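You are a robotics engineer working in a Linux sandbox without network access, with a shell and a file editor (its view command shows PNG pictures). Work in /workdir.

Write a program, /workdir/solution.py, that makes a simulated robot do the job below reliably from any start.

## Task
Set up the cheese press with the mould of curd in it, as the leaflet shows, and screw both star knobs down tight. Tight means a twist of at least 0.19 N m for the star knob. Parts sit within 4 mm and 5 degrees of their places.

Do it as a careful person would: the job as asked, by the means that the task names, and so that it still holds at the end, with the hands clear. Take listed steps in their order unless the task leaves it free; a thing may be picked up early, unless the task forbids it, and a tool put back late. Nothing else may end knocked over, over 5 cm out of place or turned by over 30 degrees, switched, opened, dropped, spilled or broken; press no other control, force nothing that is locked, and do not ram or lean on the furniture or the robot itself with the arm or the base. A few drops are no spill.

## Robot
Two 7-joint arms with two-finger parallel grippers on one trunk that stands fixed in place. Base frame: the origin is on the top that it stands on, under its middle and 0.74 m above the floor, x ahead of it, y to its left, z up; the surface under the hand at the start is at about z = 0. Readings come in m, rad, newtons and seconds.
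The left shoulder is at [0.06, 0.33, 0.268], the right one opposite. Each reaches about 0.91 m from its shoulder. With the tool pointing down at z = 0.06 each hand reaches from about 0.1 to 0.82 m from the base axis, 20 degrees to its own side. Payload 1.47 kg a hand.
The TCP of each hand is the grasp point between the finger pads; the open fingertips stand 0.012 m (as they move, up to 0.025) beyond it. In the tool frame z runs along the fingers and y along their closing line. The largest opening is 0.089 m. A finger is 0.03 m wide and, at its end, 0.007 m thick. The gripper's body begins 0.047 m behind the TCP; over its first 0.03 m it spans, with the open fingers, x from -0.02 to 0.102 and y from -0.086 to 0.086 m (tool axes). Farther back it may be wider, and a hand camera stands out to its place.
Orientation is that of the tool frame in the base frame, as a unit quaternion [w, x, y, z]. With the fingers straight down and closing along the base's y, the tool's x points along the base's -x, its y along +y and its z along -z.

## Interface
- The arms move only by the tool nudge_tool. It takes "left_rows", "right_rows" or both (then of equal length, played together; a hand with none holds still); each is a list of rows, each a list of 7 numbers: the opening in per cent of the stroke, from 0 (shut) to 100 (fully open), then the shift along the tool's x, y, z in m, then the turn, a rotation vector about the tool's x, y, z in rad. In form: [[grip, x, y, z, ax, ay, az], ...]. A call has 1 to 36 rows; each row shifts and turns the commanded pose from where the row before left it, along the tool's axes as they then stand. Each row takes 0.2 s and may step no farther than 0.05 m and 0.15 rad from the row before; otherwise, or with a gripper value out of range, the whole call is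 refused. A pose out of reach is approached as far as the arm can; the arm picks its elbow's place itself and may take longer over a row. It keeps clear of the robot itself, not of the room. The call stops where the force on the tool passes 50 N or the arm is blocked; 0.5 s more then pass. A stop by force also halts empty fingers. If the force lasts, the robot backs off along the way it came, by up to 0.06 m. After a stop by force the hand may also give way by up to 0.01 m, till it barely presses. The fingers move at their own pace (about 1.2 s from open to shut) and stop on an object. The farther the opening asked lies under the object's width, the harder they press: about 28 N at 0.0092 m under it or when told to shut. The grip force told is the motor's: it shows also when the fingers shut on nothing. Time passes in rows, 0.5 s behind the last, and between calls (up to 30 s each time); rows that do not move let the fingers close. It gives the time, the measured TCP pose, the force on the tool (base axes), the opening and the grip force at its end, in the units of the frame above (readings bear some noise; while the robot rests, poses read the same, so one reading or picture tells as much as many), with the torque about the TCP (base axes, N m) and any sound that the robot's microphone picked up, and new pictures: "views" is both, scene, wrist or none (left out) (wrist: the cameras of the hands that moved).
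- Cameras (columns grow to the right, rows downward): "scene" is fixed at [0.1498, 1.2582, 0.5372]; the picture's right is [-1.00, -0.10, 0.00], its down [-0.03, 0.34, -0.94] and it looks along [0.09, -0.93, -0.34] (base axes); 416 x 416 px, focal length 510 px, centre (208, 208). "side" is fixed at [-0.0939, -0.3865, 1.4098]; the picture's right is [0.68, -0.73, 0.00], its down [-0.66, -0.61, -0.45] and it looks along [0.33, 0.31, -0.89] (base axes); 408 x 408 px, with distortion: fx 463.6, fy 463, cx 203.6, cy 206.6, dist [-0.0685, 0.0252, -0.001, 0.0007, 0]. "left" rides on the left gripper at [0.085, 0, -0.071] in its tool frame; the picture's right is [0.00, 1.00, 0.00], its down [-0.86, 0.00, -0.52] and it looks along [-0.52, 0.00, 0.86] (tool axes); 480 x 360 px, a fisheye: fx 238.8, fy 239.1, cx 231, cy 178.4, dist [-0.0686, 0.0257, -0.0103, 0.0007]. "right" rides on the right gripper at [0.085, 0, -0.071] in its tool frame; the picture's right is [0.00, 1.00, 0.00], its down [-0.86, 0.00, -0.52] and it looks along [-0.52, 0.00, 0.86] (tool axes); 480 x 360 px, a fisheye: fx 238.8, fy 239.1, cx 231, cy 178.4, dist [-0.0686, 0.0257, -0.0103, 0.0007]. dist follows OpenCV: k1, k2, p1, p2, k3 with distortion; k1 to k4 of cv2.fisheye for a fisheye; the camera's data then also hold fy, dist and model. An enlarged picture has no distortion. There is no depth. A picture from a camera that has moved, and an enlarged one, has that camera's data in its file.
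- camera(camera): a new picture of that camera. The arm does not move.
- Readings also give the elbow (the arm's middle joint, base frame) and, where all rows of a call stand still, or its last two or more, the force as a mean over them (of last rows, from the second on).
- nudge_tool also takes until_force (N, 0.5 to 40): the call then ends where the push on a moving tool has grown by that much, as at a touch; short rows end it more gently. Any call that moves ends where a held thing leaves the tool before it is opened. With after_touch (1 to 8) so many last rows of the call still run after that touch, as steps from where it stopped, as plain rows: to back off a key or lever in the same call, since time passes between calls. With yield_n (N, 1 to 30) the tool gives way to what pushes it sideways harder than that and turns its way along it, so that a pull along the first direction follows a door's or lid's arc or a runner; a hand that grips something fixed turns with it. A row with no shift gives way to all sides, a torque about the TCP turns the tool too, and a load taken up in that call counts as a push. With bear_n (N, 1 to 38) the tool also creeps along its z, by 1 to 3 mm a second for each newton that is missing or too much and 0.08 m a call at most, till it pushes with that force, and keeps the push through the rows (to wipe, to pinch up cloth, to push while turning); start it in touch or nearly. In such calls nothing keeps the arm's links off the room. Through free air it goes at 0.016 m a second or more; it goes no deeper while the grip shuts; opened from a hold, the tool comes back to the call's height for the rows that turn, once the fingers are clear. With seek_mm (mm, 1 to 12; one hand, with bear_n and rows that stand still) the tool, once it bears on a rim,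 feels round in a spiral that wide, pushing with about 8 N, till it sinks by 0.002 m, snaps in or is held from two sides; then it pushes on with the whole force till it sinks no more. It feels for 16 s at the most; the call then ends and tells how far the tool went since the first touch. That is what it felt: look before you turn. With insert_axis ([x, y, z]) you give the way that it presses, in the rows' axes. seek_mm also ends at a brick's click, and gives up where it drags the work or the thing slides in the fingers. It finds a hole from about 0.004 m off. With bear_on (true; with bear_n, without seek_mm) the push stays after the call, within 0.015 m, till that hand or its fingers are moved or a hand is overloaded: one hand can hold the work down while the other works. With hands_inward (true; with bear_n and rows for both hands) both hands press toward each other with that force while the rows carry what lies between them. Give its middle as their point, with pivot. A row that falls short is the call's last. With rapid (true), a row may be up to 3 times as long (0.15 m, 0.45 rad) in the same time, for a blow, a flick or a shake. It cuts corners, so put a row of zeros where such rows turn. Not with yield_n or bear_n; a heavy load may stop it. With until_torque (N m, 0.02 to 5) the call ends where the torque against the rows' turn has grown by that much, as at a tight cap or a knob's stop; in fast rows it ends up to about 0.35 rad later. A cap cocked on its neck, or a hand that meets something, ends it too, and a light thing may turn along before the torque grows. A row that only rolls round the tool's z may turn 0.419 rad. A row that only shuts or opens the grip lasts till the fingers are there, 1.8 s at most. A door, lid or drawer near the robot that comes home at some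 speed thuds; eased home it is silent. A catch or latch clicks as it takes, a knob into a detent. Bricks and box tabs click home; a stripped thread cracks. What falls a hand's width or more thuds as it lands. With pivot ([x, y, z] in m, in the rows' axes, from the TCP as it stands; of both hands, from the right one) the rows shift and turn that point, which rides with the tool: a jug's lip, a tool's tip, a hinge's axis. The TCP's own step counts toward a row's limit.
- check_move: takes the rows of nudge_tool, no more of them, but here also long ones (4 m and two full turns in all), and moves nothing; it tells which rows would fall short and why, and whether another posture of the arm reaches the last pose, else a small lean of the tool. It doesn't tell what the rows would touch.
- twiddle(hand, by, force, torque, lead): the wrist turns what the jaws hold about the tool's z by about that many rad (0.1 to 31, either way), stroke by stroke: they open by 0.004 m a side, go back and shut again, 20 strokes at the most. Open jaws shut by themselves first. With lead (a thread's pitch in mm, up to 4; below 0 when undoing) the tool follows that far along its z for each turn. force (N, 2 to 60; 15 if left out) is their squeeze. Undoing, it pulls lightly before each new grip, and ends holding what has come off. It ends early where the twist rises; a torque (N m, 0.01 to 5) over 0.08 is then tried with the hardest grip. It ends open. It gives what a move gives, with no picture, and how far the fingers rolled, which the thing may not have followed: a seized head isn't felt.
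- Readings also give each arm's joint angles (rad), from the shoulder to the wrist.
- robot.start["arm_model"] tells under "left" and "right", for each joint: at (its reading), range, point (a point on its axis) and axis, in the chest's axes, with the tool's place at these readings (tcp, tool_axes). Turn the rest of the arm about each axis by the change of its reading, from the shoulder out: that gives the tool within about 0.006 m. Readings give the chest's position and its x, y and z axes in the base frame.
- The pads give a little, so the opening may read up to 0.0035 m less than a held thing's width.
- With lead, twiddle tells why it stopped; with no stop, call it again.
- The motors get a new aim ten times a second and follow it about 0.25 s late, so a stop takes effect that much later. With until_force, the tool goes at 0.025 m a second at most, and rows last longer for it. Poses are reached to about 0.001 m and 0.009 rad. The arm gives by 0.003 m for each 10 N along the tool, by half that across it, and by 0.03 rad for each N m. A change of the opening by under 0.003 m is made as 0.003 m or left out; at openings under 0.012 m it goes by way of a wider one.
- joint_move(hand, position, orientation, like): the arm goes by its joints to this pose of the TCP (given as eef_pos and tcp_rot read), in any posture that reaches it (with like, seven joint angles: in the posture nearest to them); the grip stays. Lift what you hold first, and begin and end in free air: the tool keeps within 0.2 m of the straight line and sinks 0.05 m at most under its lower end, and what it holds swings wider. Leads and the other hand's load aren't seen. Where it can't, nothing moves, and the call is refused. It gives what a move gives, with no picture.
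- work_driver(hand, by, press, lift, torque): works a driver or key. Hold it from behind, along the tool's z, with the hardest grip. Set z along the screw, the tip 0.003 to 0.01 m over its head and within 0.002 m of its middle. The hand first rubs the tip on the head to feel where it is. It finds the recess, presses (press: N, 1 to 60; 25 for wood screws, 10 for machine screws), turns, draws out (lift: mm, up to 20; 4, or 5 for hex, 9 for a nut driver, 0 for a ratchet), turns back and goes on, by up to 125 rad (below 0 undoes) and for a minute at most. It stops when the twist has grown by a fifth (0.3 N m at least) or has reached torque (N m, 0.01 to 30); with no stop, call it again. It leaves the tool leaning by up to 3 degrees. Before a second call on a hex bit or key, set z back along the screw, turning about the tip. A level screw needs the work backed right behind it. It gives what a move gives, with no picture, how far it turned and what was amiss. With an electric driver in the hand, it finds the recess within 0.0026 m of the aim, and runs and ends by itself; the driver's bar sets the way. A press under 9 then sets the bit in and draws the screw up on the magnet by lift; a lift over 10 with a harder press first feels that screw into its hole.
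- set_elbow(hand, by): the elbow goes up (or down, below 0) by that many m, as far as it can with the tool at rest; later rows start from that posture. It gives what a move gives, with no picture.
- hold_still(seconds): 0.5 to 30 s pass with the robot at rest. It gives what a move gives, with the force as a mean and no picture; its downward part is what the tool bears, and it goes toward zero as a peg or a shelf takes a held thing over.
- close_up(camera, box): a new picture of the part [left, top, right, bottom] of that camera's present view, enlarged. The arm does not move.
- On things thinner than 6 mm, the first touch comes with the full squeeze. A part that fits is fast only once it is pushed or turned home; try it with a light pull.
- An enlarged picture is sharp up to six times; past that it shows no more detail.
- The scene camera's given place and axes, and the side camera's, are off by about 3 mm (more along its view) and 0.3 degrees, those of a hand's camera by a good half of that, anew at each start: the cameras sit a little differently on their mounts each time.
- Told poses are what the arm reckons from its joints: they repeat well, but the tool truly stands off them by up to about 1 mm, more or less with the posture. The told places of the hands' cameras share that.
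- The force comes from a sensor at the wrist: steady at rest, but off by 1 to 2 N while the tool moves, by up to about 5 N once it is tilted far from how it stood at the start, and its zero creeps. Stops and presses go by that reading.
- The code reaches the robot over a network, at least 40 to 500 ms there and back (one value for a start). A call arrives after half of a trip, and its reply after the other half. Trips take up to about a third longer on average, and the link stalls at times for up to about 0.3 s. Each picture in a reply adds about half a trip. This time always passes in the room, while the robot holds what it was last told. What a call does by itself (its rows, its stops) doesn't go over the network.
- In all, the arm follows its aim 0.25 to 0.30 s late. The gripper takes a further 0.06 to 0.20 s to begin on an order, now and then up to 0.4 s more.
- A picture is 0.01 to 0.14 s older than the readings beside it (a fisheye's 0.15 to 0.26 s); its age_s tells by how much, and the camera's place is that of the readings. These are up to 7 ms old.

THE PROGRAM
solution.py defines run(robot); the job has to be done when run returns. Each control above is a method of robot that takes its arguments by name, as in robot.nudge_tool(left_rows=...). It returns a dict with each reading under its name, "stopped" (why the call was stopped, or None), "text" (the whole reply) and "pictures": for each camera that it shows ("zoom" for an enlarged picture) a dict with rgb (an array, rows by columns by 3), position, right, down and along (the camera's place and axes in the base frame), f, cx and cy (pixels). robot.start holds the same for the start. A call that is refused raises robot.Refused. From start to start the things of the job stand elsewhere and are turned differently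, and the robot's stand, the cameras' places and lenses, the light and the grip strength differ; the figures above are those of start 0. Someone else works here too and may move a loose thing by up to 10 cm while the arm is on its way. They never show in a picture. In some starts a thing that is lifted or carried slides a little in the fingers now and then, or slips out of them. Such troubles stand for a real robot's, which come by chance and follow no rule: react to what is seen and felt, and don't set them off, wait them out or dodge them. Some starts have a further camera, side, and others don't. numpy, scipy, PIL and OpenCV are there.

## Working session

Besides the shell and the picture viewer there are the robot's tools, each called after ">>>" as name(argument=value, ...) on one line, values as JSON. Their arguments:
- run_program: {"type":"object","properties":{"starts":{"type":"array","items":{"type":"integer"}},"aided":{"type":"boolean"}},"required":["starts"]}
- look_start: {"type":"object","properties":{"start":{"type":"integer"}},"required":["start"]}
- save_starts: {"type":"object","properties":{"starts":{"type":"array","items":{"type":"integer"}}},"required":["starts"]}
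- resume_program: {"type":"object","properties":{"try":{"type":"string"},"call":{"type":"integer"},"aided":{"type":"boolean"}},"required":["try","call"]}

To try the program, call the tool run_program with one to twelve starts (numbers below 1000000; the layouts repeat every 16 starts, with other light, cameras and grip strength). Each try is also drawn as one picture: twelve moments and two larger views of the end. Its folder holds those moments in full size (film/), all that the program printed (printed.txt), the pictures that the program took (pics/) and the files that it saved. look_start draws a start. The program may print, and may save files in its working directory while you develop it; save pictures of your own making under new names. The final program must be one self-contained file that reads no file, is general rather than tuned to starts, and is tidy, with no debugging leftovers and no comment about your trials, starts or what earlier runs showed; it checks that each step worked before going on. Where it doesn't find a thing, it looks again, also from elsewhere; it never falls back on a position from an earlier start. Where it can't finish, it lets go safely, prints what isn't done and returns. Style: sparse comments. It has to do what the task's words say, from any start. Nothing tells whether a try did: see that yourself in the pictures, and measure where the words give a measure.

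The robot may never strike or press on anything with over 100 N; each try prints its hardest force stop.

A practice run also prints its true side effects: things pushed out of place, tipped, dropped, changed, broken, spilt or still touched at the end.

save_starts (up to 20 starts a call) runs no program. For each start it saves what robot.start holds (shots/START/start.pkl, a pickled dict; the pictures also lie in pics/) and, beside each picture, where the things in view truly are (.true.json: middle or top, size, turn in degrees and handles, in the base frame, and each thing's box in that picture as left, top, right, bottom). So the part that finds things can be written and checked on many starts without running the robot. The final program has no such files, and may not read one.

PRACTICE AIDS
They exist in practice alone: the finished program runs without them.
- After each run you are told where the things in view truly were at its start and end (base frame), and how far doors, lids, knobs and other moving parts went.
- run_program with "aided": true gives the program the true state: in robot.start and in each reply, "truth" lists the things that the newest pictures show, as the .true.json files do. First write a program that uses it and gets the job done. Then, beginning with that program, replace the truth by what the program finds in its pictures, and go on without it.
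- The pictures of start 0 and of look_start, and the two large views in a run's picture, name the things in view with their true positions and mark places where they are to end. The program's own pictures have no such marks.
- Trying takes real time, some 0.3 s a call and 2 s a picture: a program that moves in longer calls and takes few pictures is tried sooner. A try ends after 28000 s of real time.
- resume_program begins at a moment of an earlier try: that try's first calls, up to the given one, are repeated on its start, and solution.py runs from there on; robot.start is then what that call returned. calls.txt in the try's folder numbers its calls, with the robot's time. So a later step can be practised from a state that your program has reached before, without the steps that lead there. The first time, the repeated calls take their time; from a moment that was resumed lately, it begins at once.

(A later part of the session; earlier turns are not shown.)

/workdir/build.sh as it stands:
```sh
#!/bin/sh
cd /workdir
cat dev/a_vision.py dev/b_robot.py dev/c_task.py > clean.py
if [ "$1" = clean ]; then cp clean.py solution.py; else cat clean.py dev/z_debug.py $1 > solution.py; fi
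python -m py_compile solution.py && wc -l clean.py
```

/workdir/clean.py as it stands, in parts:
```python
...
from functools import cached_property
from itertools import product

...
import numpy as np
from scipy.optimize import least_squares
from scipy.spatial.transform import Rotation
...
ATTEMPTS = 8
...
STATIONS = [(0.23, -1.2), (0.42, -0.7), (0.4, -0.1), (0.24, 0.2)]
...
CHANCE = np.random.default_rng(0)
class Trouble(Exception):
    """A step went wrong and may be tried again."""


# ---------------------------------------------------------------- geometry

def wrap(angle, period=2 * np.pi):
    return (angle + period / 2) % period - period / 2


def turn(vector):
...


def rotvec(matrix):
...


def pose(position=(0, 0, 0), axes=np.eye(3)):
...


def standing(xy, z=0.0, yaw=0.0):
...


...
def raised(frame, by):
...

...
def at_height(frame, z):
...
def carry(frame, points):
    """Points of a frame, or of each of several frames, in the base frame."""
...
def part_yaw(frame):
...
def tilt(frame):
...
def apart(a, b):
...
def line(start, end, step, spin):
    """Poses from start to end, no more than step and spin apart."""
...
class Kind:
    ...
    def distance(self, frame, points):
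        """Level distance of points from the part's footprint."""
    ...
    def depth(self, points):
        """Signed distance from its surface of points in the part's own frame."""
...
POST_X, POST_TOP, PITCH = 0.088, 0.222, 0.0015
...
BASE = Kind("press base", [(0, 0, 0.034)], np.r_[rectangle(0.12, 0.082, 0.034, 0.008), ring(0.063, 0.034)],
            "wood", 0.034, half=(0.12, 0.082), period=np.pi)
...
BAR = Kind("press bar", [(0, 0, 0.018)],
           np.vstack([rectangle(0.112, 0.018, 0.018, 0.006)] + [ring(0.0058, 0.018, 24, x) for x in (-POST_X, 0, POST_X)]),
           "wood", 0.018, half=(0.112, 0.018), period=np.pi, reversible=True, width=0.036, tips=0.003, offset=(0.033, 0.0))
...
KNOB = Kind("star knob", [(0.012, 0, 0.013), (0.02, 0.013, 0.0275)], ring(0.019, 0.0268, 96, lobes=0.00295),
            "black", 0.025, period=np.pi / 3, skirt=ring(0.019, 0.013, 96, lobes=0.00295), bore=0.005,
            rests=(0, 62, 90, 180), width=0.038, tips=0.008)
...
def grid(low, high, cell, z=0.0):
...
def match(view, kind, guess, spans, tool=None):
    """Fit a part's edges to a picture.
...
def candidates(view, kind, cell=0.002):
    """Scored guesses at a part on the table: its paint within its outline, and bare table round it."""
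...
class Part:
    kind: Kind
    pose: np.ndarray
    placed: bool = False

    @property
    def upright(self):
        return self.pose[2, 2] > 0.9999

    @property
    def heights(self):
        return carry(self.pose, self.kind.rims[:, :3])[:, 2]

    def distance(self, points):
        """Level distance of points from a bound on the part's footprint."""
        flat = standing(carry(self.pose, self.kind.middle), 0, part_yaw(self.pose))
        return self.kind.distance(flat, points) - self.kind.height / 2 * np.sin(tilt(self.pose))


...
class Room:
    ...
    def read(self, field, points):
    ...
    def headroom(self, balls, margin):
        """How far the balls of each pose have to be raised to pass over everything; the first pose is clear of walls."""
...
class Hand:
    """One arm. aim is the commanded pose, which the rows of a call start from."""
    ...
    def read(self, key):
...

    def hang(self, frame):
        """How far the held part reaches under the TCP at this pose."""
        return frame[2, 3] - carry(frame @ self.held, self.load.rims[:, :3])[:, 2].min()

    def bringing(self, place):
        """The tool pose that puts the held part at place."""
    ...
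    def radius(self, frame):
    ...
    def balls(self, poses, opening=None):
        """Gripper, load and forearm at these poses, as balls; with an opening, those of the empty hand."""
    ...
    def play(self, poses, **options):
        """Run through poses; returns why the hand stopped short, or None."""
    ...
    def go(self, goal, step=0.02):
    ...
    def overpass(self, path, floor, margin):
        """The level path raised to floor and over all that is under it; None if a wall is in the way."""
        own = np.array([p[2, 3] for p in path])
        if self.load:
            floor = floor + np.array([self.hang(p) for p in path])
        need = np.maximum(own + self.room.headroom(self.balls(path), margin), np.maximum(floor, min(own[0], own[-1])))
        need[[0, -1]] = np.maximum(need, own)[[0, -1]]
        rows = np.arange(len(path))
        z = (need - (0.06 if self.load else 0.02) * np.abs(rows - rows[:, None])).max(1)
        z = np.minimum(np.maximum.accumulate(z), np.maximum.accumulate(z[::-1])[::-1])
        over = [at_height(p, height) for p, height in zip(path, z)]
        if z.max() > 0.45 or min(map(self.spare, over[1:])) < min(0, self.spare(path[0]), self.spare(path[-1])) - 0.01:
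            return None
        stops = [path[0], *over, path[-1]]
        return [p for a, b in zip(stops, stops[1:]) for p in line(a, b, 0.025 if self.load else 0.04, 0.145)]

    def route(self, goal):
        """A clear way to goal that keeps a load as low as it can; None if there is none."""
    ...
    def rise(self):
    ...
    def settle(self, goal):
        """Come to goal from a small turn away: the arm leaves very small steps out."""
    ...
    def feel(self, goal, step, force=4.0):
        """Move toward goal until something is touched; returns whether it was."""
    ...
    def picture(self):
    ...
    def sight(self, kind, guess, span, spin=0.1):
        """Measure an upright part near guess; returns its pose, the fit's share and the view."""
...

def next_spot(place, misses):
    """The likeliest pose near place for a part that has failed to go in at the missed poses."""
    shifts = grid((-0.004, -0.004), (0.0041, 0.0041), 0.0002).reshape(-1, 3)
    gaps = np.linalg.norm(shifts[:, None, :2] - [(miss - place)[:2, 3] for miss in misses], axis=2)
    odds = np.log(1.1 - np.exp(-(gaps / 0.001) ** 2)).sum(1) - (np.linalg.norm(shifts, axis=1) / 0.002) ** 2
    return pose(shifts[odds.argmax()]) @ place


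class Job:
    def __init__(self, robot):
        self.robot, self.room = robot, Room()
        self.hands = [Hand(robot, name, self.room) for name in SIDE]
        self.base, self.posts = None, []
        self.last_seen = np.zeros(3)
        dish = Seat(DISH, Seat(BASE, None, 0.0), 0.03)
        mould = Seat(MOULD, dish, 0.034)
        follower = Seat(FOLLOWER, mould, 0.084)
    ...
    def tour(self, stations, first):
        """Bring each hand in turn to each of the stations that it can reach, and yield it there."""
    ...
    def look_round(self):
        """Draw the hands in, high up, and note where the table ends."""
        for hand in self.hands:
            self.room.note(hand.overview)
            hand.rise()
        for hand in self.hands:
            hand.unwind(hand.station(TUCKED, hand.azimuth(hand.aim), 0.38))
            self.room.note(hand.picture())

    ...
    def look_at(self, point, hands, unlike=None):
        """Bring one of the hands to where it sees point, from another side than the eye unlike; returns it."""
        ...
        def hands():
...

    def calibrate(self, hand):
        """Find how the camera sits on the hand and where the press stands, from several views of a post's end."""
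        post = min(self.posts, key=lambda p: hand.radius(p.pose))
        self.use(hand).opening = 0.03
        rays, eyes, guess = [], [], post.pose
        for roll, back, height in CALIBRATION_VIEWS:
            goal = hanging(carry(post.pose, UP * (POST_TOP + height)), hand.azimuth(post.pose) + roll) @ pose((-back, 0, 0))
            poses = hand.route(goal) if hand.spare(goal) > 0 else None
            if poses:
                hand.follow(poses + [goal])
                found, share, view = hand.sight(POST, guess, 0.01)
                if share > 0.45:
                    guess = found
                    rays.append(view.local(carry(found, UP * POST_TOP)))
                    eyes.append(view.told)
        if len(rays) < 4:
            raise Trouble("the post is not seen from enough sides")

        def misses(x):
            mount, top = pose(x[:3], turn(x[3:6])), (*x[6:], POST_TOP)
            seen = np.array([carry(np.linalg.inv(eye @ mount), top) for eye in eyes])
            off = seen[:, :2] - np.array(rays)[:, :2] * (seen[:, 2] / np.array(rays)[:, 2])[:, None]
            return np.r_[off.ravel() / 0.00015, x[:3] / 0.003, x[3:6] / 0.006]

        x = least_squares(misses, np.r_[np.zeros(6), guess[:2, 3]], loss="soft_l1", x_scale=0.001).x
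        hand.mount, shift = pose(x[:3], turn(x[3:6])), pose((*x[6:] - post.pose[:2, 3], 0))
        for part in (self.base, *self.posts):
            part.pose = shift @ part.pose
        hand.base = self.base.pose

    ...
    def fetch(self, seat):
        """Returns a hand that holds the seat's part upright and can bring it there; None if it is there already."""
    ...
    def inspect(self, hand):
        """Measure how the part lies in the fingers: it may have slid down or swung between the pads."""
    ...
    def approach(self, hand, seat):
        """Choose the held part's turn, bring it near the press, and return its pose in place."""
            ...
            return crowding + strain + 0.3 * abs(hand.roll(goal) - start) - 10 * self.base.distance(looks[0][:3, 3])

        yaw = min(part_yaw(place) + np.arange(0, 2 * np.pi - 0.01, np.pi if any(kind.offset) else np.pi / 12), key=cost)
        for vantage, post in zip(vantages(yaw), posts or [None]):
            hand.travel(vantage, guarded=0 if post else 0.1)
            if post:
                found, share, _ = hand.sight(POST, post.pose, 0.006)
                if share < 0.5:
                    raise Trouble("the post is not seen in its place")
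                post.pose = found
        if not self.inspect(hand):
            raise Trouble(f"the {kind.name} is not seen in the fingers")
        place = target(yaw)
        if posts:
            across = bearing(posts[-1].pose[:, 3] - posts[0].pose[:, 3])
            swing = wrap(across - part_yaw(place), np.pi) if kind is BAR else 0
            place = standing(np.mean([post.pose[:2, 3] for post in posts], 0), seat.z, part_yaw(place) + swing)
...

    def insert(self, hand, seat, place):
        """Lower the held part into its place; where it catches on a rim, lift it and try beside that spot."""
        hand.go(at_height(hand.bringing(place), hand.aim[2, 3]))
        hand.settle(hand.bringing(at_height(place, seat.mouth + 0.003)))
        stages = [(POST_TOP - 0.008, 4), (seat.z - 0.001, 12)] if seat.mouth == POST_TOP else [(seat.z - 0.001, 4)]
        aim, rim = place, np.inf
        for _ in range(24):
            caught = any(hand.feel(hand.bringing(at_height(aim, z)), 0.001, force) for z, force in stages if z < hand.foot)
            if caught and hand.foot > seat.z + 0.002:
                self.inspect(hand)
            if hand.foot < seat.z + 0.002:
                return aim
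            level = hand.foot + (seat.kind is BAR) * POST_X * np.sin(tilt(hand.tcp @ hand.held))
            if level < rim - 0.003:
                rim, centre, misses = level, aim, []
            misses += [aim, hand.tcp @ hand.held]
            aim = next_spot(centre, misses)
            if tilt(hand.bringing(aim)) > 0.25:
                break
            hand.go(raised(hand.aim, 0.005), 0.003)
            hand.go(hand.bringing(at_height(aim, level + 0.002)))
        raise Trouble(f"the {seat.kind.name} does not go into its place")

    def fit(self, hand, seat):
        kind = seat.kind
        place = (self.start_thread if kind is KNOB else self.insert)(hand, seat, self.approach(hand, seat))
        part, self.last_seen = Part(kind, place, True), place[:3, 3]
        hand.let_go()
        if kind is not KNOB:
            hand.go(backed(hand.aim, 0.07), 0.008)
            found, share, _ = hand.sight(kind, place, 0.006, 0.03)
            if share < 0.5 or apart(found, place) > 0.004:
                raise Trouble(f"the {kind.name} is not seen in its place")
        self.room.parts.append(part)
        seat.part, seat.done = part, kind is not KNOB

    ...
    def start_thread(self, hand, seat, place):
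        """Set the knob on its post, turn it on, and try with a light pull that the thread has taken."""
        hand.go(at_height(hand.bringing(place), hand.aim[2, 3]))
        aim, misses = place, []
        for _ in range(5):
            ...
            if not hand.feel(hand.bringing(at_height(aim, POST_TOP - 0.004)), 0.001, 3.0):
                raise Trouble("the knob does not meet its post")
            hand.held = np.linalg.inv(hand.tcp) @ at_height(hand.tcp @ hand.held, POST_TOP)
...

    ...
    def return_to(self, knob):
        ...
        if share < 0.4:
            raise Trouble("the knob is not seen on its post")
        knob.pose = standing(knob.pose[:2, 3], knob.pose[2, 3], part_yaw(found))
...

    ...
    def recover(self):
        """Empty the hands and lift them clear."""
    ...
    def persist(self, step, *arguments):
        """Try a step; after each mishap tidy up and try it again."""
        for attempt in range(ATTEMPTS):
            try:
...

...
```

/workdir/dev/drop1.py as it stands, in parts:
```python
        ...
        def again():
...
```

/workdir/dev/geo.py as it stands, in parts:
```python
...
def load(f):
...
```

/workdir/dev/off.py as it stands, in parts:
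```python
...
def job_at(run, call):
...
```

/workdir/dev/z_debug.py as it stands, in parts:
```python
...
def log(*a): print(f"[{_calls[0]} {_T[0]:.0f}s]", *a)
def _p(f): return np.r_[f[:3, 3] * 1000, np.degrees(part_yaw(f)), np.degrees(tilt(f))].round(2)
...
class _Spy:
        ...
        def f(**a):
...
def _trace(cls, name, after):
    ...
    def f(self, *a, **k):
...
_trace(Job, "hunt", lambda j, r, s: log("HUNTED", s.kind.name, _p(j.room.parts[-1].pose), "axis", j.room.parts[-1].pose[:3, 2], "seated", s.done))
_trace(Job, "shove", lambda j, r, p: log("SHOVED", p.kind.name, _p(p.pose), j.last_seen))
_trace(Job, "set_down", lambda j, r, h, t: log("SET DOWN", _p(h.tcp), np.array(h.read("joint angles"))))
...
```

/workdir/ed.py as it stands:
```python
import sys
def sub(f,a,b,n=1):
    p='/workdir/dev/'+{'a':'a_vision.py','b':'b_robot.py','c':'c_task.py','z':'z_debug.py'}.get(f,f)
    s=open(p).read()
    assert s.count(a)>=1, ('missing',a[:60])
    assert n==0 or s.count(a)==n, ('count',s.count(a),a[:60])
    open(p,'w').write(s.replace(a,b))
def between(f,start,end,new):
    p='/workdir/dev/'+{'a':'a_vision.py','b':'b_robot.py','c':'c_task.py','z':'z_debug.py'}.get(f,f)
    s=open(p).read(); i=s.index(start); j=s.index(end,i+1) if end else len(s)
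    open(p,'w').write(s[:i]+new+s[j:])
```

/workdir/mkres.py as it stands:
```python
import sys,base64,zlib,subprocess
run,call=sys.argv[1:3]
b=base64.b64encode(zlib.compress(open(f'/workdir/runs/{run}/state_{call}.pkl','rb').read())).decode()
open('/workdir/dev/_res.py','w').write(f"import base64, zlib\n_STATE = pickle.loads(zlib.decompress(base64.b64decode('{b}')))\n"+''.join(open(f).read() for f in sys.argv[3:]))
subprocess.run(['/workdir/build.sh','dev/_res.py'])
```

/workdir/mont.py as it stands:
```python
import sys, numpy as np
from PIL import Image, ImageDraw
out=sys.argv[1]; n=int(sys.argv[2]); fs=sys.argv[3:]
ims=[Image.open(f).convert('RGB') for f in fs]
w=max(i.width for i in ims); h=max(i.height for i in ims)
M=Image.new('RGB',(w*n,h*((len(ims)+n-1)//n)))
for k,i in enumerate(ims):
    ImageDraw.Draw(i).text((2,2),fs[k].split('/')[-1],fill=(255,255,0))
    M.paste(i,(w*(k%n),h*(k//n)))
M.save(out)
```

```bash
cd /workdir && ./build.sh && cat dev/off.py dev/geo.py
```

```text
1650 clean.py
exec(open('/workdir/dev/geo.py').read())
class Fake:
    class Refused(Exception): pass
    def __init__(s, start): s.start = pickle.load(open(f'/workdir/shots/{start % 48}/start.pkl','rb'))
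def job_at(run, call):
    st = pickle.load(open(f'/workdir/runs/{run}/state_{call}.pkl','rb'))
    j = Job(Fake(int(run.split('start')[1])))
    j.room.bare = np.unpackbits(st["bare"])[:j.room.bare.size].reshape(j.room.bare.shape) > 0
    P = j.room.parts = [Part(KINDS[n], p, pl) for n, p, pl in st["parts"]]
    j.base, *j.posts = [P[i] for i in st["posts"]]; j.last_seen = st["last_seen"]
    j.room.note(j.hands[0].view(j.hands[0].lens))
    for h, d in zip(j.hands, st["hands"]): h.__dict__.update(d); h.load = d["load"] and KINDS[d["load"]]; h.reaches = lambda p: True
    return j
def plot(j, name, marks=(), box=((-0.1,-0.8),(0.85,0.8))):
    pts = grid(*box, 0.002); r = j.room
    img = np.full(pts.shape, 235, np.uint8)
    img[r.read(r.to_wall, pts) < 0] = (120,120,120); img[r.read(r.to_leaflet, pts) < 0] = (200,200,120)
    for p in r.parts: img[p.distance(pts) < 0] = (60,110,180)
    for f, s in FEET: img[np.linalg.norm(pts[...,:2]-f,axis=2) < s] = 0
    for xy, c in marks: img[np.linalg.norm(pts[...,:2]-xy[:2],axis=2) < 0.005] = c
    cv2.imwrite(name, img.transpose(1,0,2)[::-1,::-1])
import sys, glob, json, pickle, re
src=open('/workdir/clean.py').read()
exec(src)
from PIL import Image
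np.set_printoptions(precision=3,suppress=True,linewidth=200)
KINDS={k.name:k for k in [*STOCK,POST]}
def load(f):
    d=json.load(open(f[:-4]+'.json')); d={k:(np.array(v) if isinstance(v,list) else v) for k,v in d.items()}
    d['rgb']=np.array(Image.open(f).convert('RGB')); return d
def matches(run):
    M=pickle.load(open(f'{run}/matches.pkl','rb'))
    Z=dict(zip([int(l.split()[0]) for l in open(f'{run}/calls.txt') if 'close_up' in l],sorted(glob.glob(f'{run}/pics/*zoom.png'),key=lambda f:int(f.split('/')[-1].split('_')[0]))))
    C=sorted({m['call'] for m in M}); Zc=sorted(Z)
    P={c:np.array(json.load(open(f[:-4]+'.json'))['position']) for c,f in Z.items()}
    out={}; i=-1; last=None
    for m in M:
        if m['call']!=last:
            k=next((k for k in range(i+1,len(Zc)) if np.linalg.norm(P[Zc[k]]-m['told'][:3,3])<4e-3),None)
            if k is None: continue
            i=k
        last=m['call']; m['file']=Z[Zc[i]]; out[m['n']]=m
    return out
def view_of(m,mount=None):
    return View(load(m['file']),m['told'],np.linalg.inv(m['told'])@m['frame'] if mount is None else mount)
def fit_edges(views,make,x0,windows=(8,5,4,3,3)):
    x=np.array(x0,float)
    for w in windows:
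        obs=[]
        for v in views:
            e=make(x); px=v.pixels(e[:,:3]); n=v.normals(e[:,:3],e[:,3:]); o,wt=v.edge_offsets(px,n,w); obs.append((px+o[:,None]*n,n,wt))
        def res(x):
            e=make(x); return np.concatenate([((v.pixels(e[:,:3])-t)*n).sum(1)*np.sqrt(wt) for v,(t,n,wt) in zip(views,obs)])
        r=least_squares(res,x,loss='cauchy',f_scale=w/5,x_scale=1e-3,diff_step=None); x=r.x
    return x,np.median(abs(r.fun))
def put(e,f): return np.c_[carry(f,e[:,:3]),e[:,3:]@f[:3,:3].T]
```

```bash
cd /workdir && cat > dev/graze.py <<'E'
exec(open('/workdir/dev/off.py').read())
from multiprocessing import Pool
class Stop(Exception): pass
def clearance(j, h, poses):
    dense = [h.aim] * 8 + [p for a, b in zip([h.aim, *poses], poses) for p in [pose(a[:3,3] + t * (b - a)[:3,3], turn(t * rotvec(b[:3,:3] @ a[:3,:3].T)) @ a[:3,:3]) for t in np.arange(1, 7) / 6]] + [poses[-1]] * 8
    k = h.load
    pts = np.r_[k.rims[:, :3], k.rims[:, :3] * (0.5, 0.5, 1)]
    if k is BAR: pts = grid((-0.112, -0.018), (0.1121, 0.0181), 0.004).reshape(-1, 3)
    P = np.array([carry(p @ h.held, pts) for p in dense])
    from scipy.ndimage import uniform_filter1d
    P = uniform_filter1d(P, 7, axis=0)[14:]
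    return min((p.kind.depth(carry(np.linalg.inv(p.pose), P.reshape(-1, 3))).min(), p.kind.name) for p in j.room.parts)
def one(f):
    run, call = f.split('/')[-2], int(re.findall(r'state_(\d+)', f)[0])
    st = pickle.load(open(f, 'rb'))
    if not any(h['load'] for h in st['hands']): return None
    j = job_at(run, call); h = next(h for h in j.hands if h.load)
    seat = j.seats[sum(i is not None for i in st['seats'])]
    if seat.kind is not h.load: return None
    out = []
    def travel(*goals, guarded=0):
        out.append(h.route(goals[0])); raise Stop
    h.travel = travel
    try: j.approach(h, seat)
    except Stop: pass
    if out[0] is None: return (-1, 'none', h.load.name, run, call, 0)
    return (*clearance(j, h, out[0]), h.load.name, run, call, np.mean([p[2, 3] for p in out[0]]))
if __name__ == '__main__':
    R = sorted(filter(None, Pool(4).map(one, sorted(glob.glob('/workdir/runs/04[037]_*/state_*.pkl')))))
    print(len(R), 'mean z', np.mean([r[-1] for r in R]))
    for r in R[:22]: print(round(r[0] * 1000, 1), *r[1:5])
E
nproc; time python dev/graze.py
```

```text
2
281 mean z 0.144622320961247
0.8 post whey dish 040_start123 81
1.5 post press bar 047_start133 305
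1.6 post press bar 047_start133 528
1.8 post whey dish 040_start125 75
1.9 post whey dish 043_start141 78
1.9 curd mould follower disc 040_start124 152
2.0 post press bar 040_start123 249
2.2 curd mould follower disc 043_start134 176
2.4 post whey dish 040_start128 77
2.8 post press bar 043_start134 261
3.0 post press bar 043_start133 286
3.3 post press bar 040_start120 271
5.5 post press bar 043_start141 182
5.5 post press bar 040_start146 196
5.6 post press bar 043_start135 194
5.7 post press bar 043_start132 186
5.8 post whey dish 043_start133 78
6.4 post press bar 040_start131 223
6.6 post whey dish 043_start138 79
6.6 post whey dish 040_start122 79
6.8 thrust washer star knob 043_start139 449
6.8 post thrust washer 040_start125 363
real	0m50.356s
user	1m37.270s
sys	0m1.847s
```

```bash
cd /workdir && cp clean.py /tmp/clean_043.py && mkdir -p bak && cp dev/a_vision.py dev/b_robot.py dev/c_task.py bak/ && python - <<'E'
from ed import *
sub('a','from scipy.optimize import least_squares','from scipy.ndimage import maximum_filter1d\nfrom scipy.optimize import least_squares')
sub('b','''        need = np.maximum(own + self.room.headroom(self.balls(path), margin), np.maximum(floor, min(own[0], own[-1])))
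''','''        clear = maximum_filter1d(own + self.room.headroom(self.balls(path), margin), 3)   # also between the poses
        need = np.maximum(clear, np.maximum(floor, min(own[0], own[-1])))
''')
E
./build.sh && python dev/graze.py
```

```text
1652 clean.py
281 mean z 0.149083659007246
9.3 whey dish press bar 043_start138 207
9.5 whey dish press bar 040_start122 235
10.7 post curd mould 043_start133 124
11.1 post follower disc 043_start139 168
11.3 post follower disc 040_start123 146
11.4 post whey dish 043_start136 87
11.5 post follower disc 043_start133 149
11.6 whey dish press bar 043_start132 186
12.1 whey dish curd mould 043_start139 142
12.3 post press spring 040_start143 289
12.4 press spring follower disc 040_start146 152
12.5 post press spring 043_start159 193
12.8 press base press spring 043_start136 262
13.1 press base follower disc 040_start131 161
13.7 post whey dish 043_start132 76
13.7 post whey dish 043_start135 80
13.8 press base follower disc 043_start135 146
13.8 post whey dish 043_start139 78
13.8 post whey dish 040_start129 81
14.1 post thrust washer 043_start134 445
14.1 post press spring 040_start131 246
14.2 post thrust washer 040_start129 373
```

```bash
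cd /workdir && python - <<'E'
from ed import *
sub('a','''    """A step went wrong and may be tried again."""
''','''    """A step went wrong and may be tried again."""


class Misfit(Trouble):
    """The press is not as it was expected: it may have been pushed."""
''')
sub('b','''    def hang(self, frame):''','''    @property
    def side_push(self):
        """Level force on the held part, and the torque about its middle as a force at a post's distance."""
        force, arm = self.read("wrist_force"), (self.tcp - self.tcp @ self.held)[:3, 3]
        return np.r_[force[:2], (self.read("torque") + np.cross(arm, force))[2] / POST_X]

    def hang(self, frame):''')
between('c','def next_spot(','class Job:','''def nudged(frame, step):
    """An upright pose shifted by step's x and y, and turned by its third part at a post's distance."""
    return standing(frame[:2, 3] + step[:2], frame[2, 3], part_yaw(frame) + step[2] / POST_X)


def next_spot(place, misses, turning=False):
    """The likeliest pose near place for a part that has failed to go in at the missed poses."""
    steps = CHANCE.normal(0, 0.0015, (4000, 3)) * (1, 1, turning)
    odds = -(np.linalg.norm(steps, axis=1) / 0.002) ** 2
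    for miss in misses:
        missed = (*(miss - place)[:2, 3], turning * POST_X * wrap(part_yaw(miss) - part_yaw(place)))
        odds += np.log(1.1 - np.exp(-(np.linalg.norm(steps - missed, axis=1) / 0.001) ** 2))
    return nudged(place, steps[odds.argmax()])


''')
between('c','    def insert(','    def fit(','''    def insert(self, hand, seat, place):
        """Lower the held part into its place; where it catches on a rim, lift it and try beside that spot."""
        hand.go(at_height(hand.bringing(place), hand.aim[2, 3]))
        hand.settle(hand.bringing(at_height(place, seat.mouth + 0.003)))
        stages = [(POST_TOP - 0.008, 4), (seat.z - 0.001, 12)] if seat.mouth == POST_TOP else [(seat.z - 0.001, 4)]
        aim, rim, zero, is_bar = place, np.inf, hand.side_push, seat.kind is BAR
        for _ in range(24):
            caught = any(hand.feel(hand.bringing(at_height(aim, z)), 0.001, force) for z, force in stages if z < hand.foot)
            if caught and hand.foot > seat.z + 0.002:
                self.inspect(hand)
            if hand.foot < seat.z + 0.002:
                return at_height(aim, seat.z)
            level = hand.foot + is_bar * POST_X * np.sin(tilt(hand.tcp @ hand.held))
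            if level < rim - 0.003:
                rim, centre, misses = level, aim, []
            misses += [aim, hand.tcp @ hand.held]
            hand.go(raised(hand.aim, 0.005), 0.003)
            push = (hand.side_push - zero) * (1, 1, is_bar)
            if np.linalg.norm(push) > 1.3:   # what it leans on pushes it toward the middle
                centre, misses = nudged(hand.tcp @ hand.held, 0.001 * push / np.linalg.norm(push)), []
            aim = next_spot(centre, misses, is_bar)
            if tilt(hand.bringing(aim)) > 0.25:
                break
            hand.go(hand.bringing(at_height(aim, level + 0.002)))
        raise Misfit(f"the {seat.kind.name} does not go into its place")

''')
for t in ('"the post is not seen from enough sides"','"the post is not seen in its place"','f"the {kind.name} is not seen in its place"','"the knob does not meet its post"','"the knob is not seen on its post"'):
    sub('c',f'raise Trouble({t})',f'raise Misfit({t})')
sub('c','''        post = min(self.posts, key=lambda p: hand.radius(p.pose))
''','''        capped = [self.posts[seat.post] for seat in self.seats if seat.kind is KNOB and seat.part]
        post = min(self.posts, key=lambda p: hand.radius(p.pose) + (p in capped))
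''')
sub('c','''    def calibrate(self, hand):''','''    def relocate(self):
        """Look whether the press still stands where it did; if not, shift all that is on it along."""
        known = self.base.pose
        for hand in self.hands:
            hand.rise()
        for hand in chain([self.look_at(known[:3, 3], self.hands)], self.tour(STATIONS, self.hands[0])):
            for _, _, guess in candidates(hand.picture(), BASE)[:1] if hand else ():
                guess, _ = match(hand.overview, BASE, guess, (0.02, 0.02, 0, 0, 0, 0.1))
                found, share, _ = hand.sight(BASE, guess, 0.012, 0.05)
                if share > 0.5:
                    swing = wrap(part_yaw(found) - part_yaw(known), np.pi)
                    if apart(found, known) + POST_X * abs(swing) > 0.004:
                        shift = standing(found[:2, 3], 0, part_yaw(known) + swing) @ np.linalg.inv(known)
                        for part in self.room.parts:
                            part.pose = shift @ part.pose if part.placed else part.pose
                        for each in self.hands:
                            each.base = None
                    return

    def calibrate(self, hand):''')
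sub('a','from itertools import product','from itertools import chain, product')
between('c','        for attempt in range(ATTEMPTS):','                for hand in self.hands:\n                    hand.mishaps','''        last = None
        for _ in range(ATTEMPTS):
            try:
                if last:
                    self.recover()
                if isinstance(last, Misfit):
                    self.relocate()
                return step(*arguments)
            except (Trouble, ValueError, self.robot.Refused) as trouble:
                last = trouble
                print("Mishap:", trouble)
''')
sub('z','_trace(Job, "shove"','_trace(Job, "relocate", lambda j, r: log("### RELOCATED", _p(j.base.pose), [h.base is None for h in j.hands]))\n_trace(Job, "shove"')
E
cat > dev/w2.py <<'E'
_N = [0]
_feel = Hand.feel
def _f(h, *a):
    r = _feel(h, *a); _N[0] += bool(r); return r
Hand.feel = _f
_ns = next_spot
def next_spot(c, m, t=False):
    r = _ns(c, m, t); h = next(h for h in _J[0].hands if h.load)
    log("spot", len(m), "push", h.side_push.round(1), "at", _p(h.tcp @ h.held), "aim", _p(r)); return r
_J = []
def _complete(self, seat):
    if seat.done: return
    _J[:] = [self]
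    hand = self.fetch(seat)
    while OFFS:
        off = OFFS.pop(0)
        place = self.approach(hand, seat)
        _N[0] = 0
        try: self.insert(hand, seat, pose((*off[:2], 0)) @ place @ standing((0, 0), 0, off[2])); ok = True
        except Trouble: ok = False
        log("### ", off, ok, "catches", _N[0], "tilt", round(tilt(hand.held), 3))
        if tilt(hand.held) > 0.07 or not ok:
            self.recover(); hand = self.fetch(seat)
        else:
            hand.play(line(hand.aim, raised(hand.aim, 0.25 - hand.foot), 0.003, 0.1), until_force=15)
    raise SystemError("done")
Job.complete = _complete
E
cat > /tmp/modes.py <<'E'
OFFS = [(0, 0, 0.016), (0, 0, -0.016), (0.0014, 0, 0), (-0.0014, 0, 0), (0, -0.0014, 0), (0.0008, 0, 0.012), (-0.0008, 0.0008, -0.012), (0.001, -0.001, -0.008), (0, 0, 0.02)]
E
python mkres.py 043_start133 203 /tmp/modes.py dev/w2.py
```

```text
1696 clean.py
```

>>> resume_program(try="043_start133", call=203)

```text
start 133: the program ran to its end; ended at 1232 s after 425 calls; force stops 0; side effects: w press bar is still touched; picture: runs/050_start133/film.png
truly, at the start (base frame, m): press base middle [0.357, 0.042, 0.111], turned -84.0 degrees; whey dish middle [0.379, 0.269, 0.012], turned -105.0 degrees; curd mould middle [0.459, -0.242, 0.037], turned -113.0 degrees; follower disc middle [0.292, 0.44, 0.019], turned 164.0 degrees; pusher block middle [0.261, -0.367, 0.032], turned 51.0 degrees; press bar middle [0.207, 0.04, 0.009], turned -91.0 degrees; press spring middle [0.167, 0.19, 0.018], turned 93.0 degrees; thrust washer middle [0.142, -0.054, 0.005], turned -11.0 degrees; press spring middle [0.083, 0.178, 0.018], turned -125.0 degrees; thrust washer middle [0.342, -0.147, 0.005],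 turned 31.0 degrees; star knob middle [0.351, -0.366, 0.014], turned -48.0 degrees; star knob middle [0.524, -0.015, 0.014], turned 75.0 degrees; leaflet middle [0.635, 0.302, 0.133], turned -88.0 degrees
truly, at the end (base frame, m): press base middle [0.354, 0.047, 0.111], turned -83.0 degrees; whey dish middle [0.354, 0.047, 0.042], turned 159.0 degrees; curd mould middle [0.355, 0.048, 0.071], turned -31.0 degrees; follower disc middle [0.354, 0.048, 0.103], turned 97.0 degrees; pusher block middle [0.354, 0.049, 0.129], turned 118.0 degrees; press bar middle [0.353, 0.048, 0.26], turned -82.0 degrees; press spring middle [0.167, 0.19, 0.018], turned 93.0 degrees; thrust washer middle [0.142, -0.054, 0.005], turned -11.0 degrees; press spring middle [0.083, 0.178, 0.018], turned -125.0 degrees; thrust washer middle [0.342, -0.147, 0.005], turned 31.0 degrees; star knob middle [0.351, -0.366, 0.014], turned -48.0 degrees; star knob middle [0.524, -0.015, 0.014], turned 75.0 degrees; leaflet middle [0.635, 0.302, 0.133], turned -88.0 degrees
Mishap: the fingers meet something at the press bar
[234 427s] HUNTED press bar [216.52 -38.36   0.   -91.09   0.  ] axis [0. 0. 1.] seated False
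[277 515s] ###  (0, 0, 0.016) True catches 5 tilt 0.085
[319 606s] ###  (0, 0, -0.016) True catches 2 tilt 0.002
[351 672s] ###  (0.0014, 0, 0) True catches 4 tilt 0.042
[376 728s] ###  (-0.0014, 0, 0) True catches 3 tilt 0.069
[403 781s] ###  (0, -0.0014, 0) True catches 3 tilt 0.153
[467 905s] ###  (0.0008, 0, 0.012) True catches 7 tilt 0.092
[512 998s] ###  (-0.0008, 0.0008, -0.012) True catches 1 tilt 0.092
[588 1144s] ###  (0.001, -0.001, -0.008) True catches 9 tilt 0.117
[627 1225s] ###  (0, 0, 0.02) True catches 1 tilt 0.004
raise SystemError("done")
SystemError: done
```

```bash
cd /workdir && grep "spot\|###" runs/050_start133/log.txt | sed 's/  */ /g' | cut -c1-150; ls runs/047_start133/state_5[2-5]*; cat > dev/w4.py <<'E'
E
python mkres.py 047_start133 552 dev/w4.py
```

```text
[258 476s] spot 2 push [ 0.3 0.3 -1.1] at [356.89 41.56 196.19 97.19 0.08] aim [355.72 42.53 150. 97.68 0. ]
[262 482s] spot 0 push [ 4.2 0. -4.3] at [356.67 43. 195.53 97.25 0.19] aim [357.49 42.91 195.53 96.79 0. ]
[266 491s] spot 0 push [ 1.5 -3.7 -0.3] at [356.78 41.49 186.88 97.04 3.11] aim [356.97 40.49 186.88 96.94 0. ]
[270 497s] spot 0 push [ 0.3 1.7 -0.1] at [357.05 40.32 196.37 97.18 0.13] aim [357.15 41.46 196.37 97.21 0. ]
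[274 505s] spot 2 push [ 0.2 -0.7 -0.3] at [357.22 41.12 187.43 97.15 1.65] aim [355.87 41.78 196.37 97.23 0. ]
[277 515s] ### (0, 0, 0.016) True catches 5 tilt 0.085
[312 587s] spot 2 push [0. 0.3 0.2] at [356.54 41.74 196.16 -84.32 0.18] aim [355.52 42.79 150. -84.88 0. ]
[316 594s] spot 0 push [0.1 0.3 2.1] at [356.45 42.75 196.29 -84.39 0.24] aim [356.43 42.98 196.29 -83.69 0. ]
[319 606s] ### (0, 0, -0.016) True catches 2 tilt 0.002
[336 641s] spot 2 push [ 0.2 -0.2 -0.2] at [357.52 40.71 195.81 -83.53 0.2 ] aim [357.66 43.13 150. -83.61 0. ]
[340 647s] spot 4 push [ 0.2 0. -0.2] at [357.55 42.78 196.39 -83.54 0.31] aim [358.74 41.78 150. -82.99 0. ]
[344 654s] spot 0 push [-2.4 -0.2 -1.4] at [358.03 41.2 195.23 -83.4 0.53] aim [357.06 40.96 195.23 -83.7 0. ]
[348 660s] spot 2 push [ 0.2 0.1 -0.2] at [357.13 40.94 196.54 -84.02 0.21] aim [357.45 42.02 195.23 -83.28 0. ]
[351 672s] ### (0.0014, 0, 0) True catches 4 tilt 0.042
[364 698s] spot 2 push [ 0.5 0.2 -0.3] at [354.32 41.19 221.97 -83.48 0.16] aim [354.15 42.74 150. -83.63 0. ]
[368 704s] spot 0 push [ 2.5 -0.8 0.9] at [354.85 42.89 218.66 -83.25 1.56] aim [355.53 42.57 218.66 -83.01 0. ]
[373 716s] spot 0 push [ 3.1 -4.7 -1.1] at [355.28 42.81 193.92 -83.58 0.89] aim [355.7 41.79 193.92 -83.61 0. ]
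[376 728s] ### (-0.0014, 0, 0) True catches 3 tilt 0.069
[391 752s] spot 0 push [ 0. 3.1 -0.2] at [354.77 43.89 219.21 -83.04 0.34] aim [354.6 44.75 219.21 -82.98 0. ]
[396 763s] spot 0 push [ 0. 3. -0.] at [354.51 43.56 195.21 -83.09 0.25] aim [354.24 44.48 195.21 -82.97 0. ]
[400 770s] spot 2 push [ 0.8 0.5 -0.5] at [354.4 43.5 196.68 -83.09 0.08] aim [354.73 45.62 195.21 -83.31 0. ]
[403 781s] ### (0, -0.0014, 0) True catches 3 tilt 0.153
[442 851s] spot 2 push [0.4 0.2 0.2] at [355.32 48.38 226.05 -82.01 0.09] aim [353.43 47.75 150. -81.61 0. ]
[447 862s] spot 0 push [ 2.9 -4.3 2.2] at [352.54 48.96 209.64 -81.28 6.75] aim [353.07 48.25 209.64 -80.94 0. ]
[452 869s] spot 0 push [-2. 3.9 -1.6] at [353.45 47.01 210.4 -81.68 1.18] aim [352.93 47.81 210.4 -81.88 0. ]
[456 878s] spot 0 push [-0.3 5.2 -0.9] at [355.23 45.83 203.63 -82.4 0.56] aim [355.24 46.79 203.63 -82.62 0. ]
[460 884s] spot 0 push [-1.9 5.4 -1.1] at [355.68 45.52 203.12 -82.75 0.57] aim [355.4 46.44 203.12 -82.8 0. ]
[464 891s] spot 0 push [-1.8 2.3 -1. ] at [355.9 45.51 204.41 -82.9 0.67] aim [355.3 46.09 204.41 -83.18 0. ]
[467 905s] ### (0.0008, 0, 0.012) True catches 7 tilt 0.092
[509 986s] spot 0 push [ 1.4 -2.8 1.8] at [353.72 48.53 188.52 -83.24 5.15] aim [353.85 47.62 188.52 -82.9 0. ]
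[512 998s] ### (-0.0008, 0.0008, -0.012) True catches 1 tilt 0.092
[553 1078s] spot 0 push [-0.2 2.8 0.9] at [354.79 47.65 186.83 -83.44 1.46] aim [354.67 48.66 186.83 -83.3 0. ]
[557 1086s] spot 0 push [ 1. -3.7 0.2] at [354.12 47.86 186.75 -83.65 1.18] aim [354.38 46.88 186.75 -83.62 0. ]
[561 1093s] spot 0 push [-0.6 3.2 1. ] at [354.36 47.73 186.98 -83.66 0.85] aim [354.16 48.88 186.98 -83.54 0. ]
[565 1100s] spot 0 push [ 0.5 -3.2 -0.2] at [354.37 47.69 187.11 -83.76 0.61] aim [354.38 46.75 187.11 -83.85 0. ]
[569 1106s] spot 0 push [-0.1 3.4 0.1] at [354.7 47.68 187.19 -83.58 0.74] aim [354.67 48.74 187.19 -83.56 0. ]
[573 1114s] spot 0 push [ 1.4 -3.6 0.7] at [354.38 47.41 187.98 -83.56 0.75] aim [354.64 46.61 187.98 -83.5 0. ]
[577 1120s] spot 2 push [-0.1 0.5 0.1] at [355.15 47.3 188.81 -83.5 0.75] aim [354.93 45.32 187.98 -83.45 0. ]
[581 1126s] spot 0 push [-0.3 4.4 0.1] at [355.2 46.34 189.76 -83.34 0.42] aim [355.1 47.42 189.76 -83.31 0. ]
[585 1133s] spot 2 push [0.4 0.3 0.3] at [355. 46.89 188.6 -83.52 0.06] aim [353.82 47.87 189.76 -83.24 0. ]
[588 1144s] ### (0.001, -0.001, -0.008) True catches 9 tilt 0.117
[624 1213s] spot 0 push [ 0.3 1.1 -2.8] at [354.17 48.11 196.64 -81.86 0.2 ] aim [354.2 48.24 196.64 -82.54 0. ]
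[627 1225s] ### (0, 0, 0.02) True catches 1 tilt 0.004
runs/047_start133/state_528.pkl
runs/047_start133/state_542.pkl
runs/047_start133/state_552.pkl
1696 clean.py
```

>>> resume_program(try="047_start133", call=541)

```text
start 133: the program ran to its end; ended at 2588 s after 811 calls; force stops 0; side effects: none; picture: runs/051_start133/film.png
truly, at the start (base frame, m): press base middle [0.357, 0.042, 0.111], turned -84.0 degrees; whey dish middle [0.379, 0.269, 0.012], turned -105.0 degrees; curd mould middle [0.459, -0.242, 0.037], turned -113.0 degrees; follower disc middle [0.292, 0.44, 0.019], turned 164.0 degrees; pusher block middle [0.261, -0.367, 0.032], turned 51.0 degrees; press bar middle [0.207, 0.04, 0.009], turned -91.0 degrees; press spring middle [0.167, 0.19, 0.018], turned 93.0 degrees; thrust washer middle [0.142, -0.054, 0.005], turned -11.0 degrees; press spring middle [0.083, 0.178, 0.018], turned -125.0 degrees; thrust washer middle [0.342, -0.147, 0.005], turned 31.0 degrees; star knob middle [0.351, -0.366, 0.014], turned -48.0 degrees; star knob middle [0.524, -0.015, 0.014], turned 75.0 degrees; leaflet middle [0.635, 0.302, 0.133], turned -88.0 degrees
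truly, at the end (base frame, m): press base middle [0.35, -0.045, 0.111], turned -77.0 degrees; whey dish middle [0.351, -0.043, 0.042], turned 163.0 degrees; curd mould middle [0.352, -0.043, 0.071], turned -26.0 degrees; follower disc middle [0.353, -0.042, 0.103], turned 103.0 degrees; pusher block middle [0.354, -0.042, 0.129], turned 133.0 degrees; press bar middle [0.35, -0.045, 0.175], turned -77.0 degrees; press spring middle [0.167, 0.19, 0.018], turned 93.0 degrees; thrust washer middle [0.142, -0.054, 0.005], turned -11.0 degrees; press spring middle [0.083, 0.178, 0.018], turned -125.0 degrees; thrust washer middle [0.348, -0.194, 0.005], turned 57.0 degrees; star knob middle [0.351, -0.366, 0.014], turned -48.0 degrees; star knob middle [0.524, -0.015, 0.014], turned 75.0 degrees
Mishap: the left hand stopped: it fell short
[569 1125s] HUNTED press bar [419.32 328.81   0.   146.08   0.  ] axis [0. 0. 1.] seated False
Mishap: the post is not seen in its place
[599 1189s] ### RELOCATED [352.15 -45.11   0.   104.13   0.  ] [True, True]
Mishap: the press bar does not go into its place
[716 1405s] ### RELOCATED [352.34 -45.49   0.   104.13   0.  ] [False, True]
Mishap: the press bar does not go into its place
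[849 1648s] ### RELOCATED [352.34 -45.49   0.   104.13   0.  ] [False, True]
Mishap: the press bar does not go into its place
[984 1896s] ### RELOCATED [352.34 -45.49   0.   104.13   0.  ] [False, True]
Mishap: the press bar does not go into its place
[1117 2140s] ### RELOCATED [352.34 -45.49   0.   104.13   0.  ] [False, True]
Mishap: the press bar does not go into its place
[1253 2384s] ### RELOCATED [352.34 -45.49   0.   104.13   0.  ] [False, True]
Mishap: the press bar does not go into its place
Not done: press bar, press spring, press spring, thrust washer, thrust washer, star knob, star knob
```

```bash
cd /workdir && grep "feel True\|mount\|match .* post\|press base" runs/051_start133/log.txt | sed 's/  */ /g' | cut -c1-130 | head -48; cd runs/051_start133; n=$(grep "match .* press base" log.txt | head -2 | awk '{printf "ov_%03d.jpg ", $4}'); m=$(grep "^\[70[0-9] .*match" log.txt | head -1 | awk '{printf "ov_%03d.jpg ", $4}'); python ../../mont.py /tmp/m.png 3 $n $m
```

```text
[582 1156s] match 8 post 0.18 [365.78 -39.96 0. 96.45 0. ] d [-0.64 5.57 0. ]
[590 1175s] feel True foot [420.31 330.63 -0.18 146.19 0.14] err [0.2 0.5 0.1] rot [1. 2. 3.] F [ 0.7 -0.1 -1.4] w 0.0359 gf 28.1
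[599 1189s] match 16 press base 0.69 [352.15 -45.11 0. 104.13 0. ] d [-0.5 -1.29 0. ]
[602 1198s] match 17 post 0.94 [331.15 39.47 0. 104.13 0. ] d [ 0.27 -0.63 0. ]
[605 1201s] match 18 post 0.99 [330.84 39.57 0. 104.13 0. ] d [-0.31 0.1 0. ]
[608 1206s] match 19 post 1.00 [331.33 39.65 0. 104.13 0. ] d [0.49 0.08 0. ]
[611 1209s] match 20 post 0.93 [331.04 39.77 0. 104.13 0. ] d [-0.29 0.13 0. ]
[614 1212s] match 21 post 1.00 [331.34 39.63 0. 104.13 0. ] d [ 0.3 -0.15 0. ]
[617 1217s] match 22 post 0.91 [330.99 39.96 0. 104.13 0. ] d [-0.35 0.33 0. ]
[620 1219s] match 23 post 0.96 [331.2 39.87 0. 104.13 0. ] d [ 0.21 -0.08 0. ]
[620 1219s] mount left [ 0.486 -0.2307 1.096 ] [-2.3891 -1.1785 -3.4755]
[634 1247s] match 25 post 0.88 [ 373.54 -131.27 0. 104.13 0. ] d [-0.23 -0.4 0. ]
[637 1250s] match 26 post 0.87 [330.94 39.49 0. 104.13 0. ] d [-0.13 -0.23 0. ]
[645 1276s] feel True foot [352.85 -46.47 160.96 -75.71 0.3 ] err [ 0.9 -0.6 -0. ] rot [3. 4. 5.] F [-0.4 0.8 -1.4] w 0.0359 gf 28
[649 1284s] feel True foot [352. -45.43 157.8 -76.19 0.18] err [ 0.7 -0.4 -0.1] rot [2. 3. 3.] F [-0.4 0.6 -1.2] w 0.0359 gf 27.9
[653 1291s] feel True foot [351.77 -46.03 159.41 -75.78 0.64] err [0.3 0.1 0.2] rot [11. -2. -3.] F [ 0.2 1.2 -1.5] w 0.0359 gf 28
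[657 1298s] feel True foot [352.28 -46.13 159.71 -76.14 0.23] err [ 0.5 -0.7 -0. ] rot [3. 2. 3.] F [-0.3 0.9 -1.2] w 0.0359 gf 27
[661 1307s] feel True foot [352.37 -45.49 157.35 -75.96 0.15] err [-0.1 -1.1 -0.2] rot [2. 2. 3.] F [-0.2 0.3 -1.3] w 0.0359 gf 27
[665 1314s] feel True foot [351.67 -45.84 158.7 -75.52 0.43] err [-0.2 0.2 -0. ] rot [7. 2. 2.] F [-0.4 0.8 -1.2] w 0.0359 gf 27.7
[669 1321s] feel True foot [351.97 -45.09 158.25 -75.88 0.25] err [ 0.5 -0.5 -0.2] rot [1. 4. 2.] F [-0.3 0.4 -1.1] w 0.0359 gf 27
[673 1328s] feel True foot [351.98 -45.67 159.41 -76.16 0.26] err [ 0.4 0.6 -0.1] rot [ 4. -1. 4.] F [-0.8 1.1 -1.6] w 0.0359 gf 2
[677 1335s] feel True foot [352.32 -45.47 159.44 -76.06 0.29] err [ 0.7 -0.8 -0.1] rot [5. 1. 4.] F [-0.4 0.2 -1. ] w 0.0359 gf 27
[681 1343s] feel True foot [351.44 -45.54 159.26 -76.41 0.14] err [ 0.8 -0.8 -0. ] rot [-2. 1. -2.] F [ 2.8 -2.6 -2.5] w 0.0359 gf
[685 1350s] feel True foot [351.41 -45.47 160.18 -76.35 0.36] err [-0.4 0.6 -0.2] rot [6. 3. 0.] F [ 0. 0.8 -1.5] w 0.0359 gf 28.2
[689 1356s] feel True foot [352.62 -45.13 160.63 -76.16 0.39] err [-0.3 0.6 0.1] rot [ 5. 5. -1.] F [-0.6 1.3 -1.5] w 0.0359 gf 27
[693 1365s] feel True foot [352.78 -45.38 157.63 -76.06 0.3 ] err [ 0.6 -1.3 0.1] rot [5. 0. 2.] F [-1. 0.9 -0.7] w 0.0359 gf 27.7
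[697 1372s] feel True foot [352.43 -45.07 157.85 -75.6 0.34] err [ 0.6 -1. -0.1] rot [-4. -5. -3.] F [-0.1 -3.5 -1.3] w 0.0359 gf 
[707 1392s] feel True foot [359.37 239.88 6.21 -38.61 0.06] err [-0.5 -0.1 -0.1] rot [ 1. -0. 3.] F [-0.9 0.1 -2.4] w 0.0359 gf 27
[716 1405s] match 139 press base 0.87 [353.12 -45.79 0. 104.01 0. ] d [-0.99 -0.24 0. ]
[727 1428s] match 141 post 0.93 [ 374.52 -130.72 0. 104.13 0. ] d [0.98 0.55 0. ]
[730 1432s] match 142 post 0.90 [331.15 40.01 0. 104.13 0. ] d [0.21 0.52 0. ]
[737 1456s] feel True foot [353.21 -45.86 159.53 -75.78 0.11] err [ 0.3 -0.5 0.2] rot [-0. -2. -1.] F [-0.7 0.8 -1.1] w 0.0359 gf 
[741 1464s] feel True foot [352.52 -44.97 157.61 -75.95 0.32] err [ 0.6 -0.5 -0.1] rot [5. 2. 2.] F [-0.2 0.6 -1.1] w 0.0359 gf 27
[745 1471s] feel True foot [352.07 -45.38 159.58 -76.16 0.37] err [ 0.1 0.6 -0.2] rot [ 2. 6. -1.] F [-0.4 1. -1.6] w 0.0359 gf 28
[749 1478s] feel True foot [352.12 -44.91 158.33 -76.04 0.04] err [ 0.4 -0.1 -0.1] rot [-1. -0. 4.] F [ 0. 0.5 -0.6] w 0.0359 gf 2
[753 1485s] feel True foot [352.09 -45.36 159.53 -76.16 0.46] err [0.1 0.5 0.1] rot [8. 3. 5.] F [-0.4 0.8 -0.6] w 0.0359 gf 28.4
[757 1492s] feel True foot [352.56 -45.2 158.73 -76.17 0.13] err [ 0.4 -0.7 -0.1] rot [-1. 2. 0.] F [-0.2 -0.4 -1. ] w 0.0359 gf 2
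[761 1498s] feel True foot [352.26 -45.08 159.97 -76.24 0.34] err [0.5 0.9 0.1] rot [4. 4. 2.] F [-0.6 0.5 -0.7] w 0.0359 gf 27.9
[765 1505s] feel True foot [352.49 -45.45 159.8 -76.54 0.37] err [0.5 1.3 0. ] rot [6. 3. 7.] F [-1.1 3.9 -1. ] w 0.0359 gf 27.5
[769 1512s] feel True foot [352.88 -45.5 159.91 -76.84 0.4 ] err [ 0.5 -0.7 0.1] rot [6. 4. 1.] F [-0.7 0.8 -0.6] w 0.0359 gf 27.7
[773 1519s] feel True foot [352.7 -45.78 159.6 -77.09 0.1 ] err [ 1.1 -0.8 0.1] rot [ 2. -0. 7.] F [ 3.4 0.2 -0.9] w 0.0359 gf 28.
[777 1525s] feel True foot [351.99 -46.41 160.58 -77.07 0.35] err [-0.4 0.3 0.2] rot [ 4. 5. -3.] F [-1. 1.1 -0.3] w 0.0359 gf 27.
[781 1532s] feel True foot [352.98 -45.81 160.48 -76.8 0.43] err [-0.3 0.8 -0.1] rot [7. 2. 9.] F [-1.7 3.6 -0.1] w 0.0359 gf 28.3
[785 1539s] feel True foot [352.51 -45.85 160.73 -76.88 0.4 ] err [ 0.5 -0.5 -0.2] rot [ 4. 5. -2.] F [-0.7 1.1 -0.6] w 0.0359 gf 
[789 1546s] feel True foot [351.4 -45.67 159.73 -76.81 0.1 ] err [ 0.4 -0.9 -0. ] rot [2. 0. 5.] F [-0.2 0.8 -0.8] w 0.0359 gf 27.
[793 1553s] feel True foot [351.78 -45.23 159.58 -77.11 0.29] err [-0.2 0.8 -0. ] rot [ 5. -0. -3.] F [-0.6 1.7 -1.3] w 0.0359 gf 
[797 1561s] feel True foot [351.85 -44.98 159.38 -77.13 0.11] err [ 0.4 -0.6 0. ] rot [-2. 1. 1.] F [-0.9 0.2 -0.7] w 0.0359 gf 28
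[801 1566s] feel True foot [351.64 -44.95 162.62 -77.2 0.21] err [-0.1 0.5 0.8] rot [ 3. 2. -2.] F [-0.7 0.6 -0.8] w 0.0359 gf 28.
```

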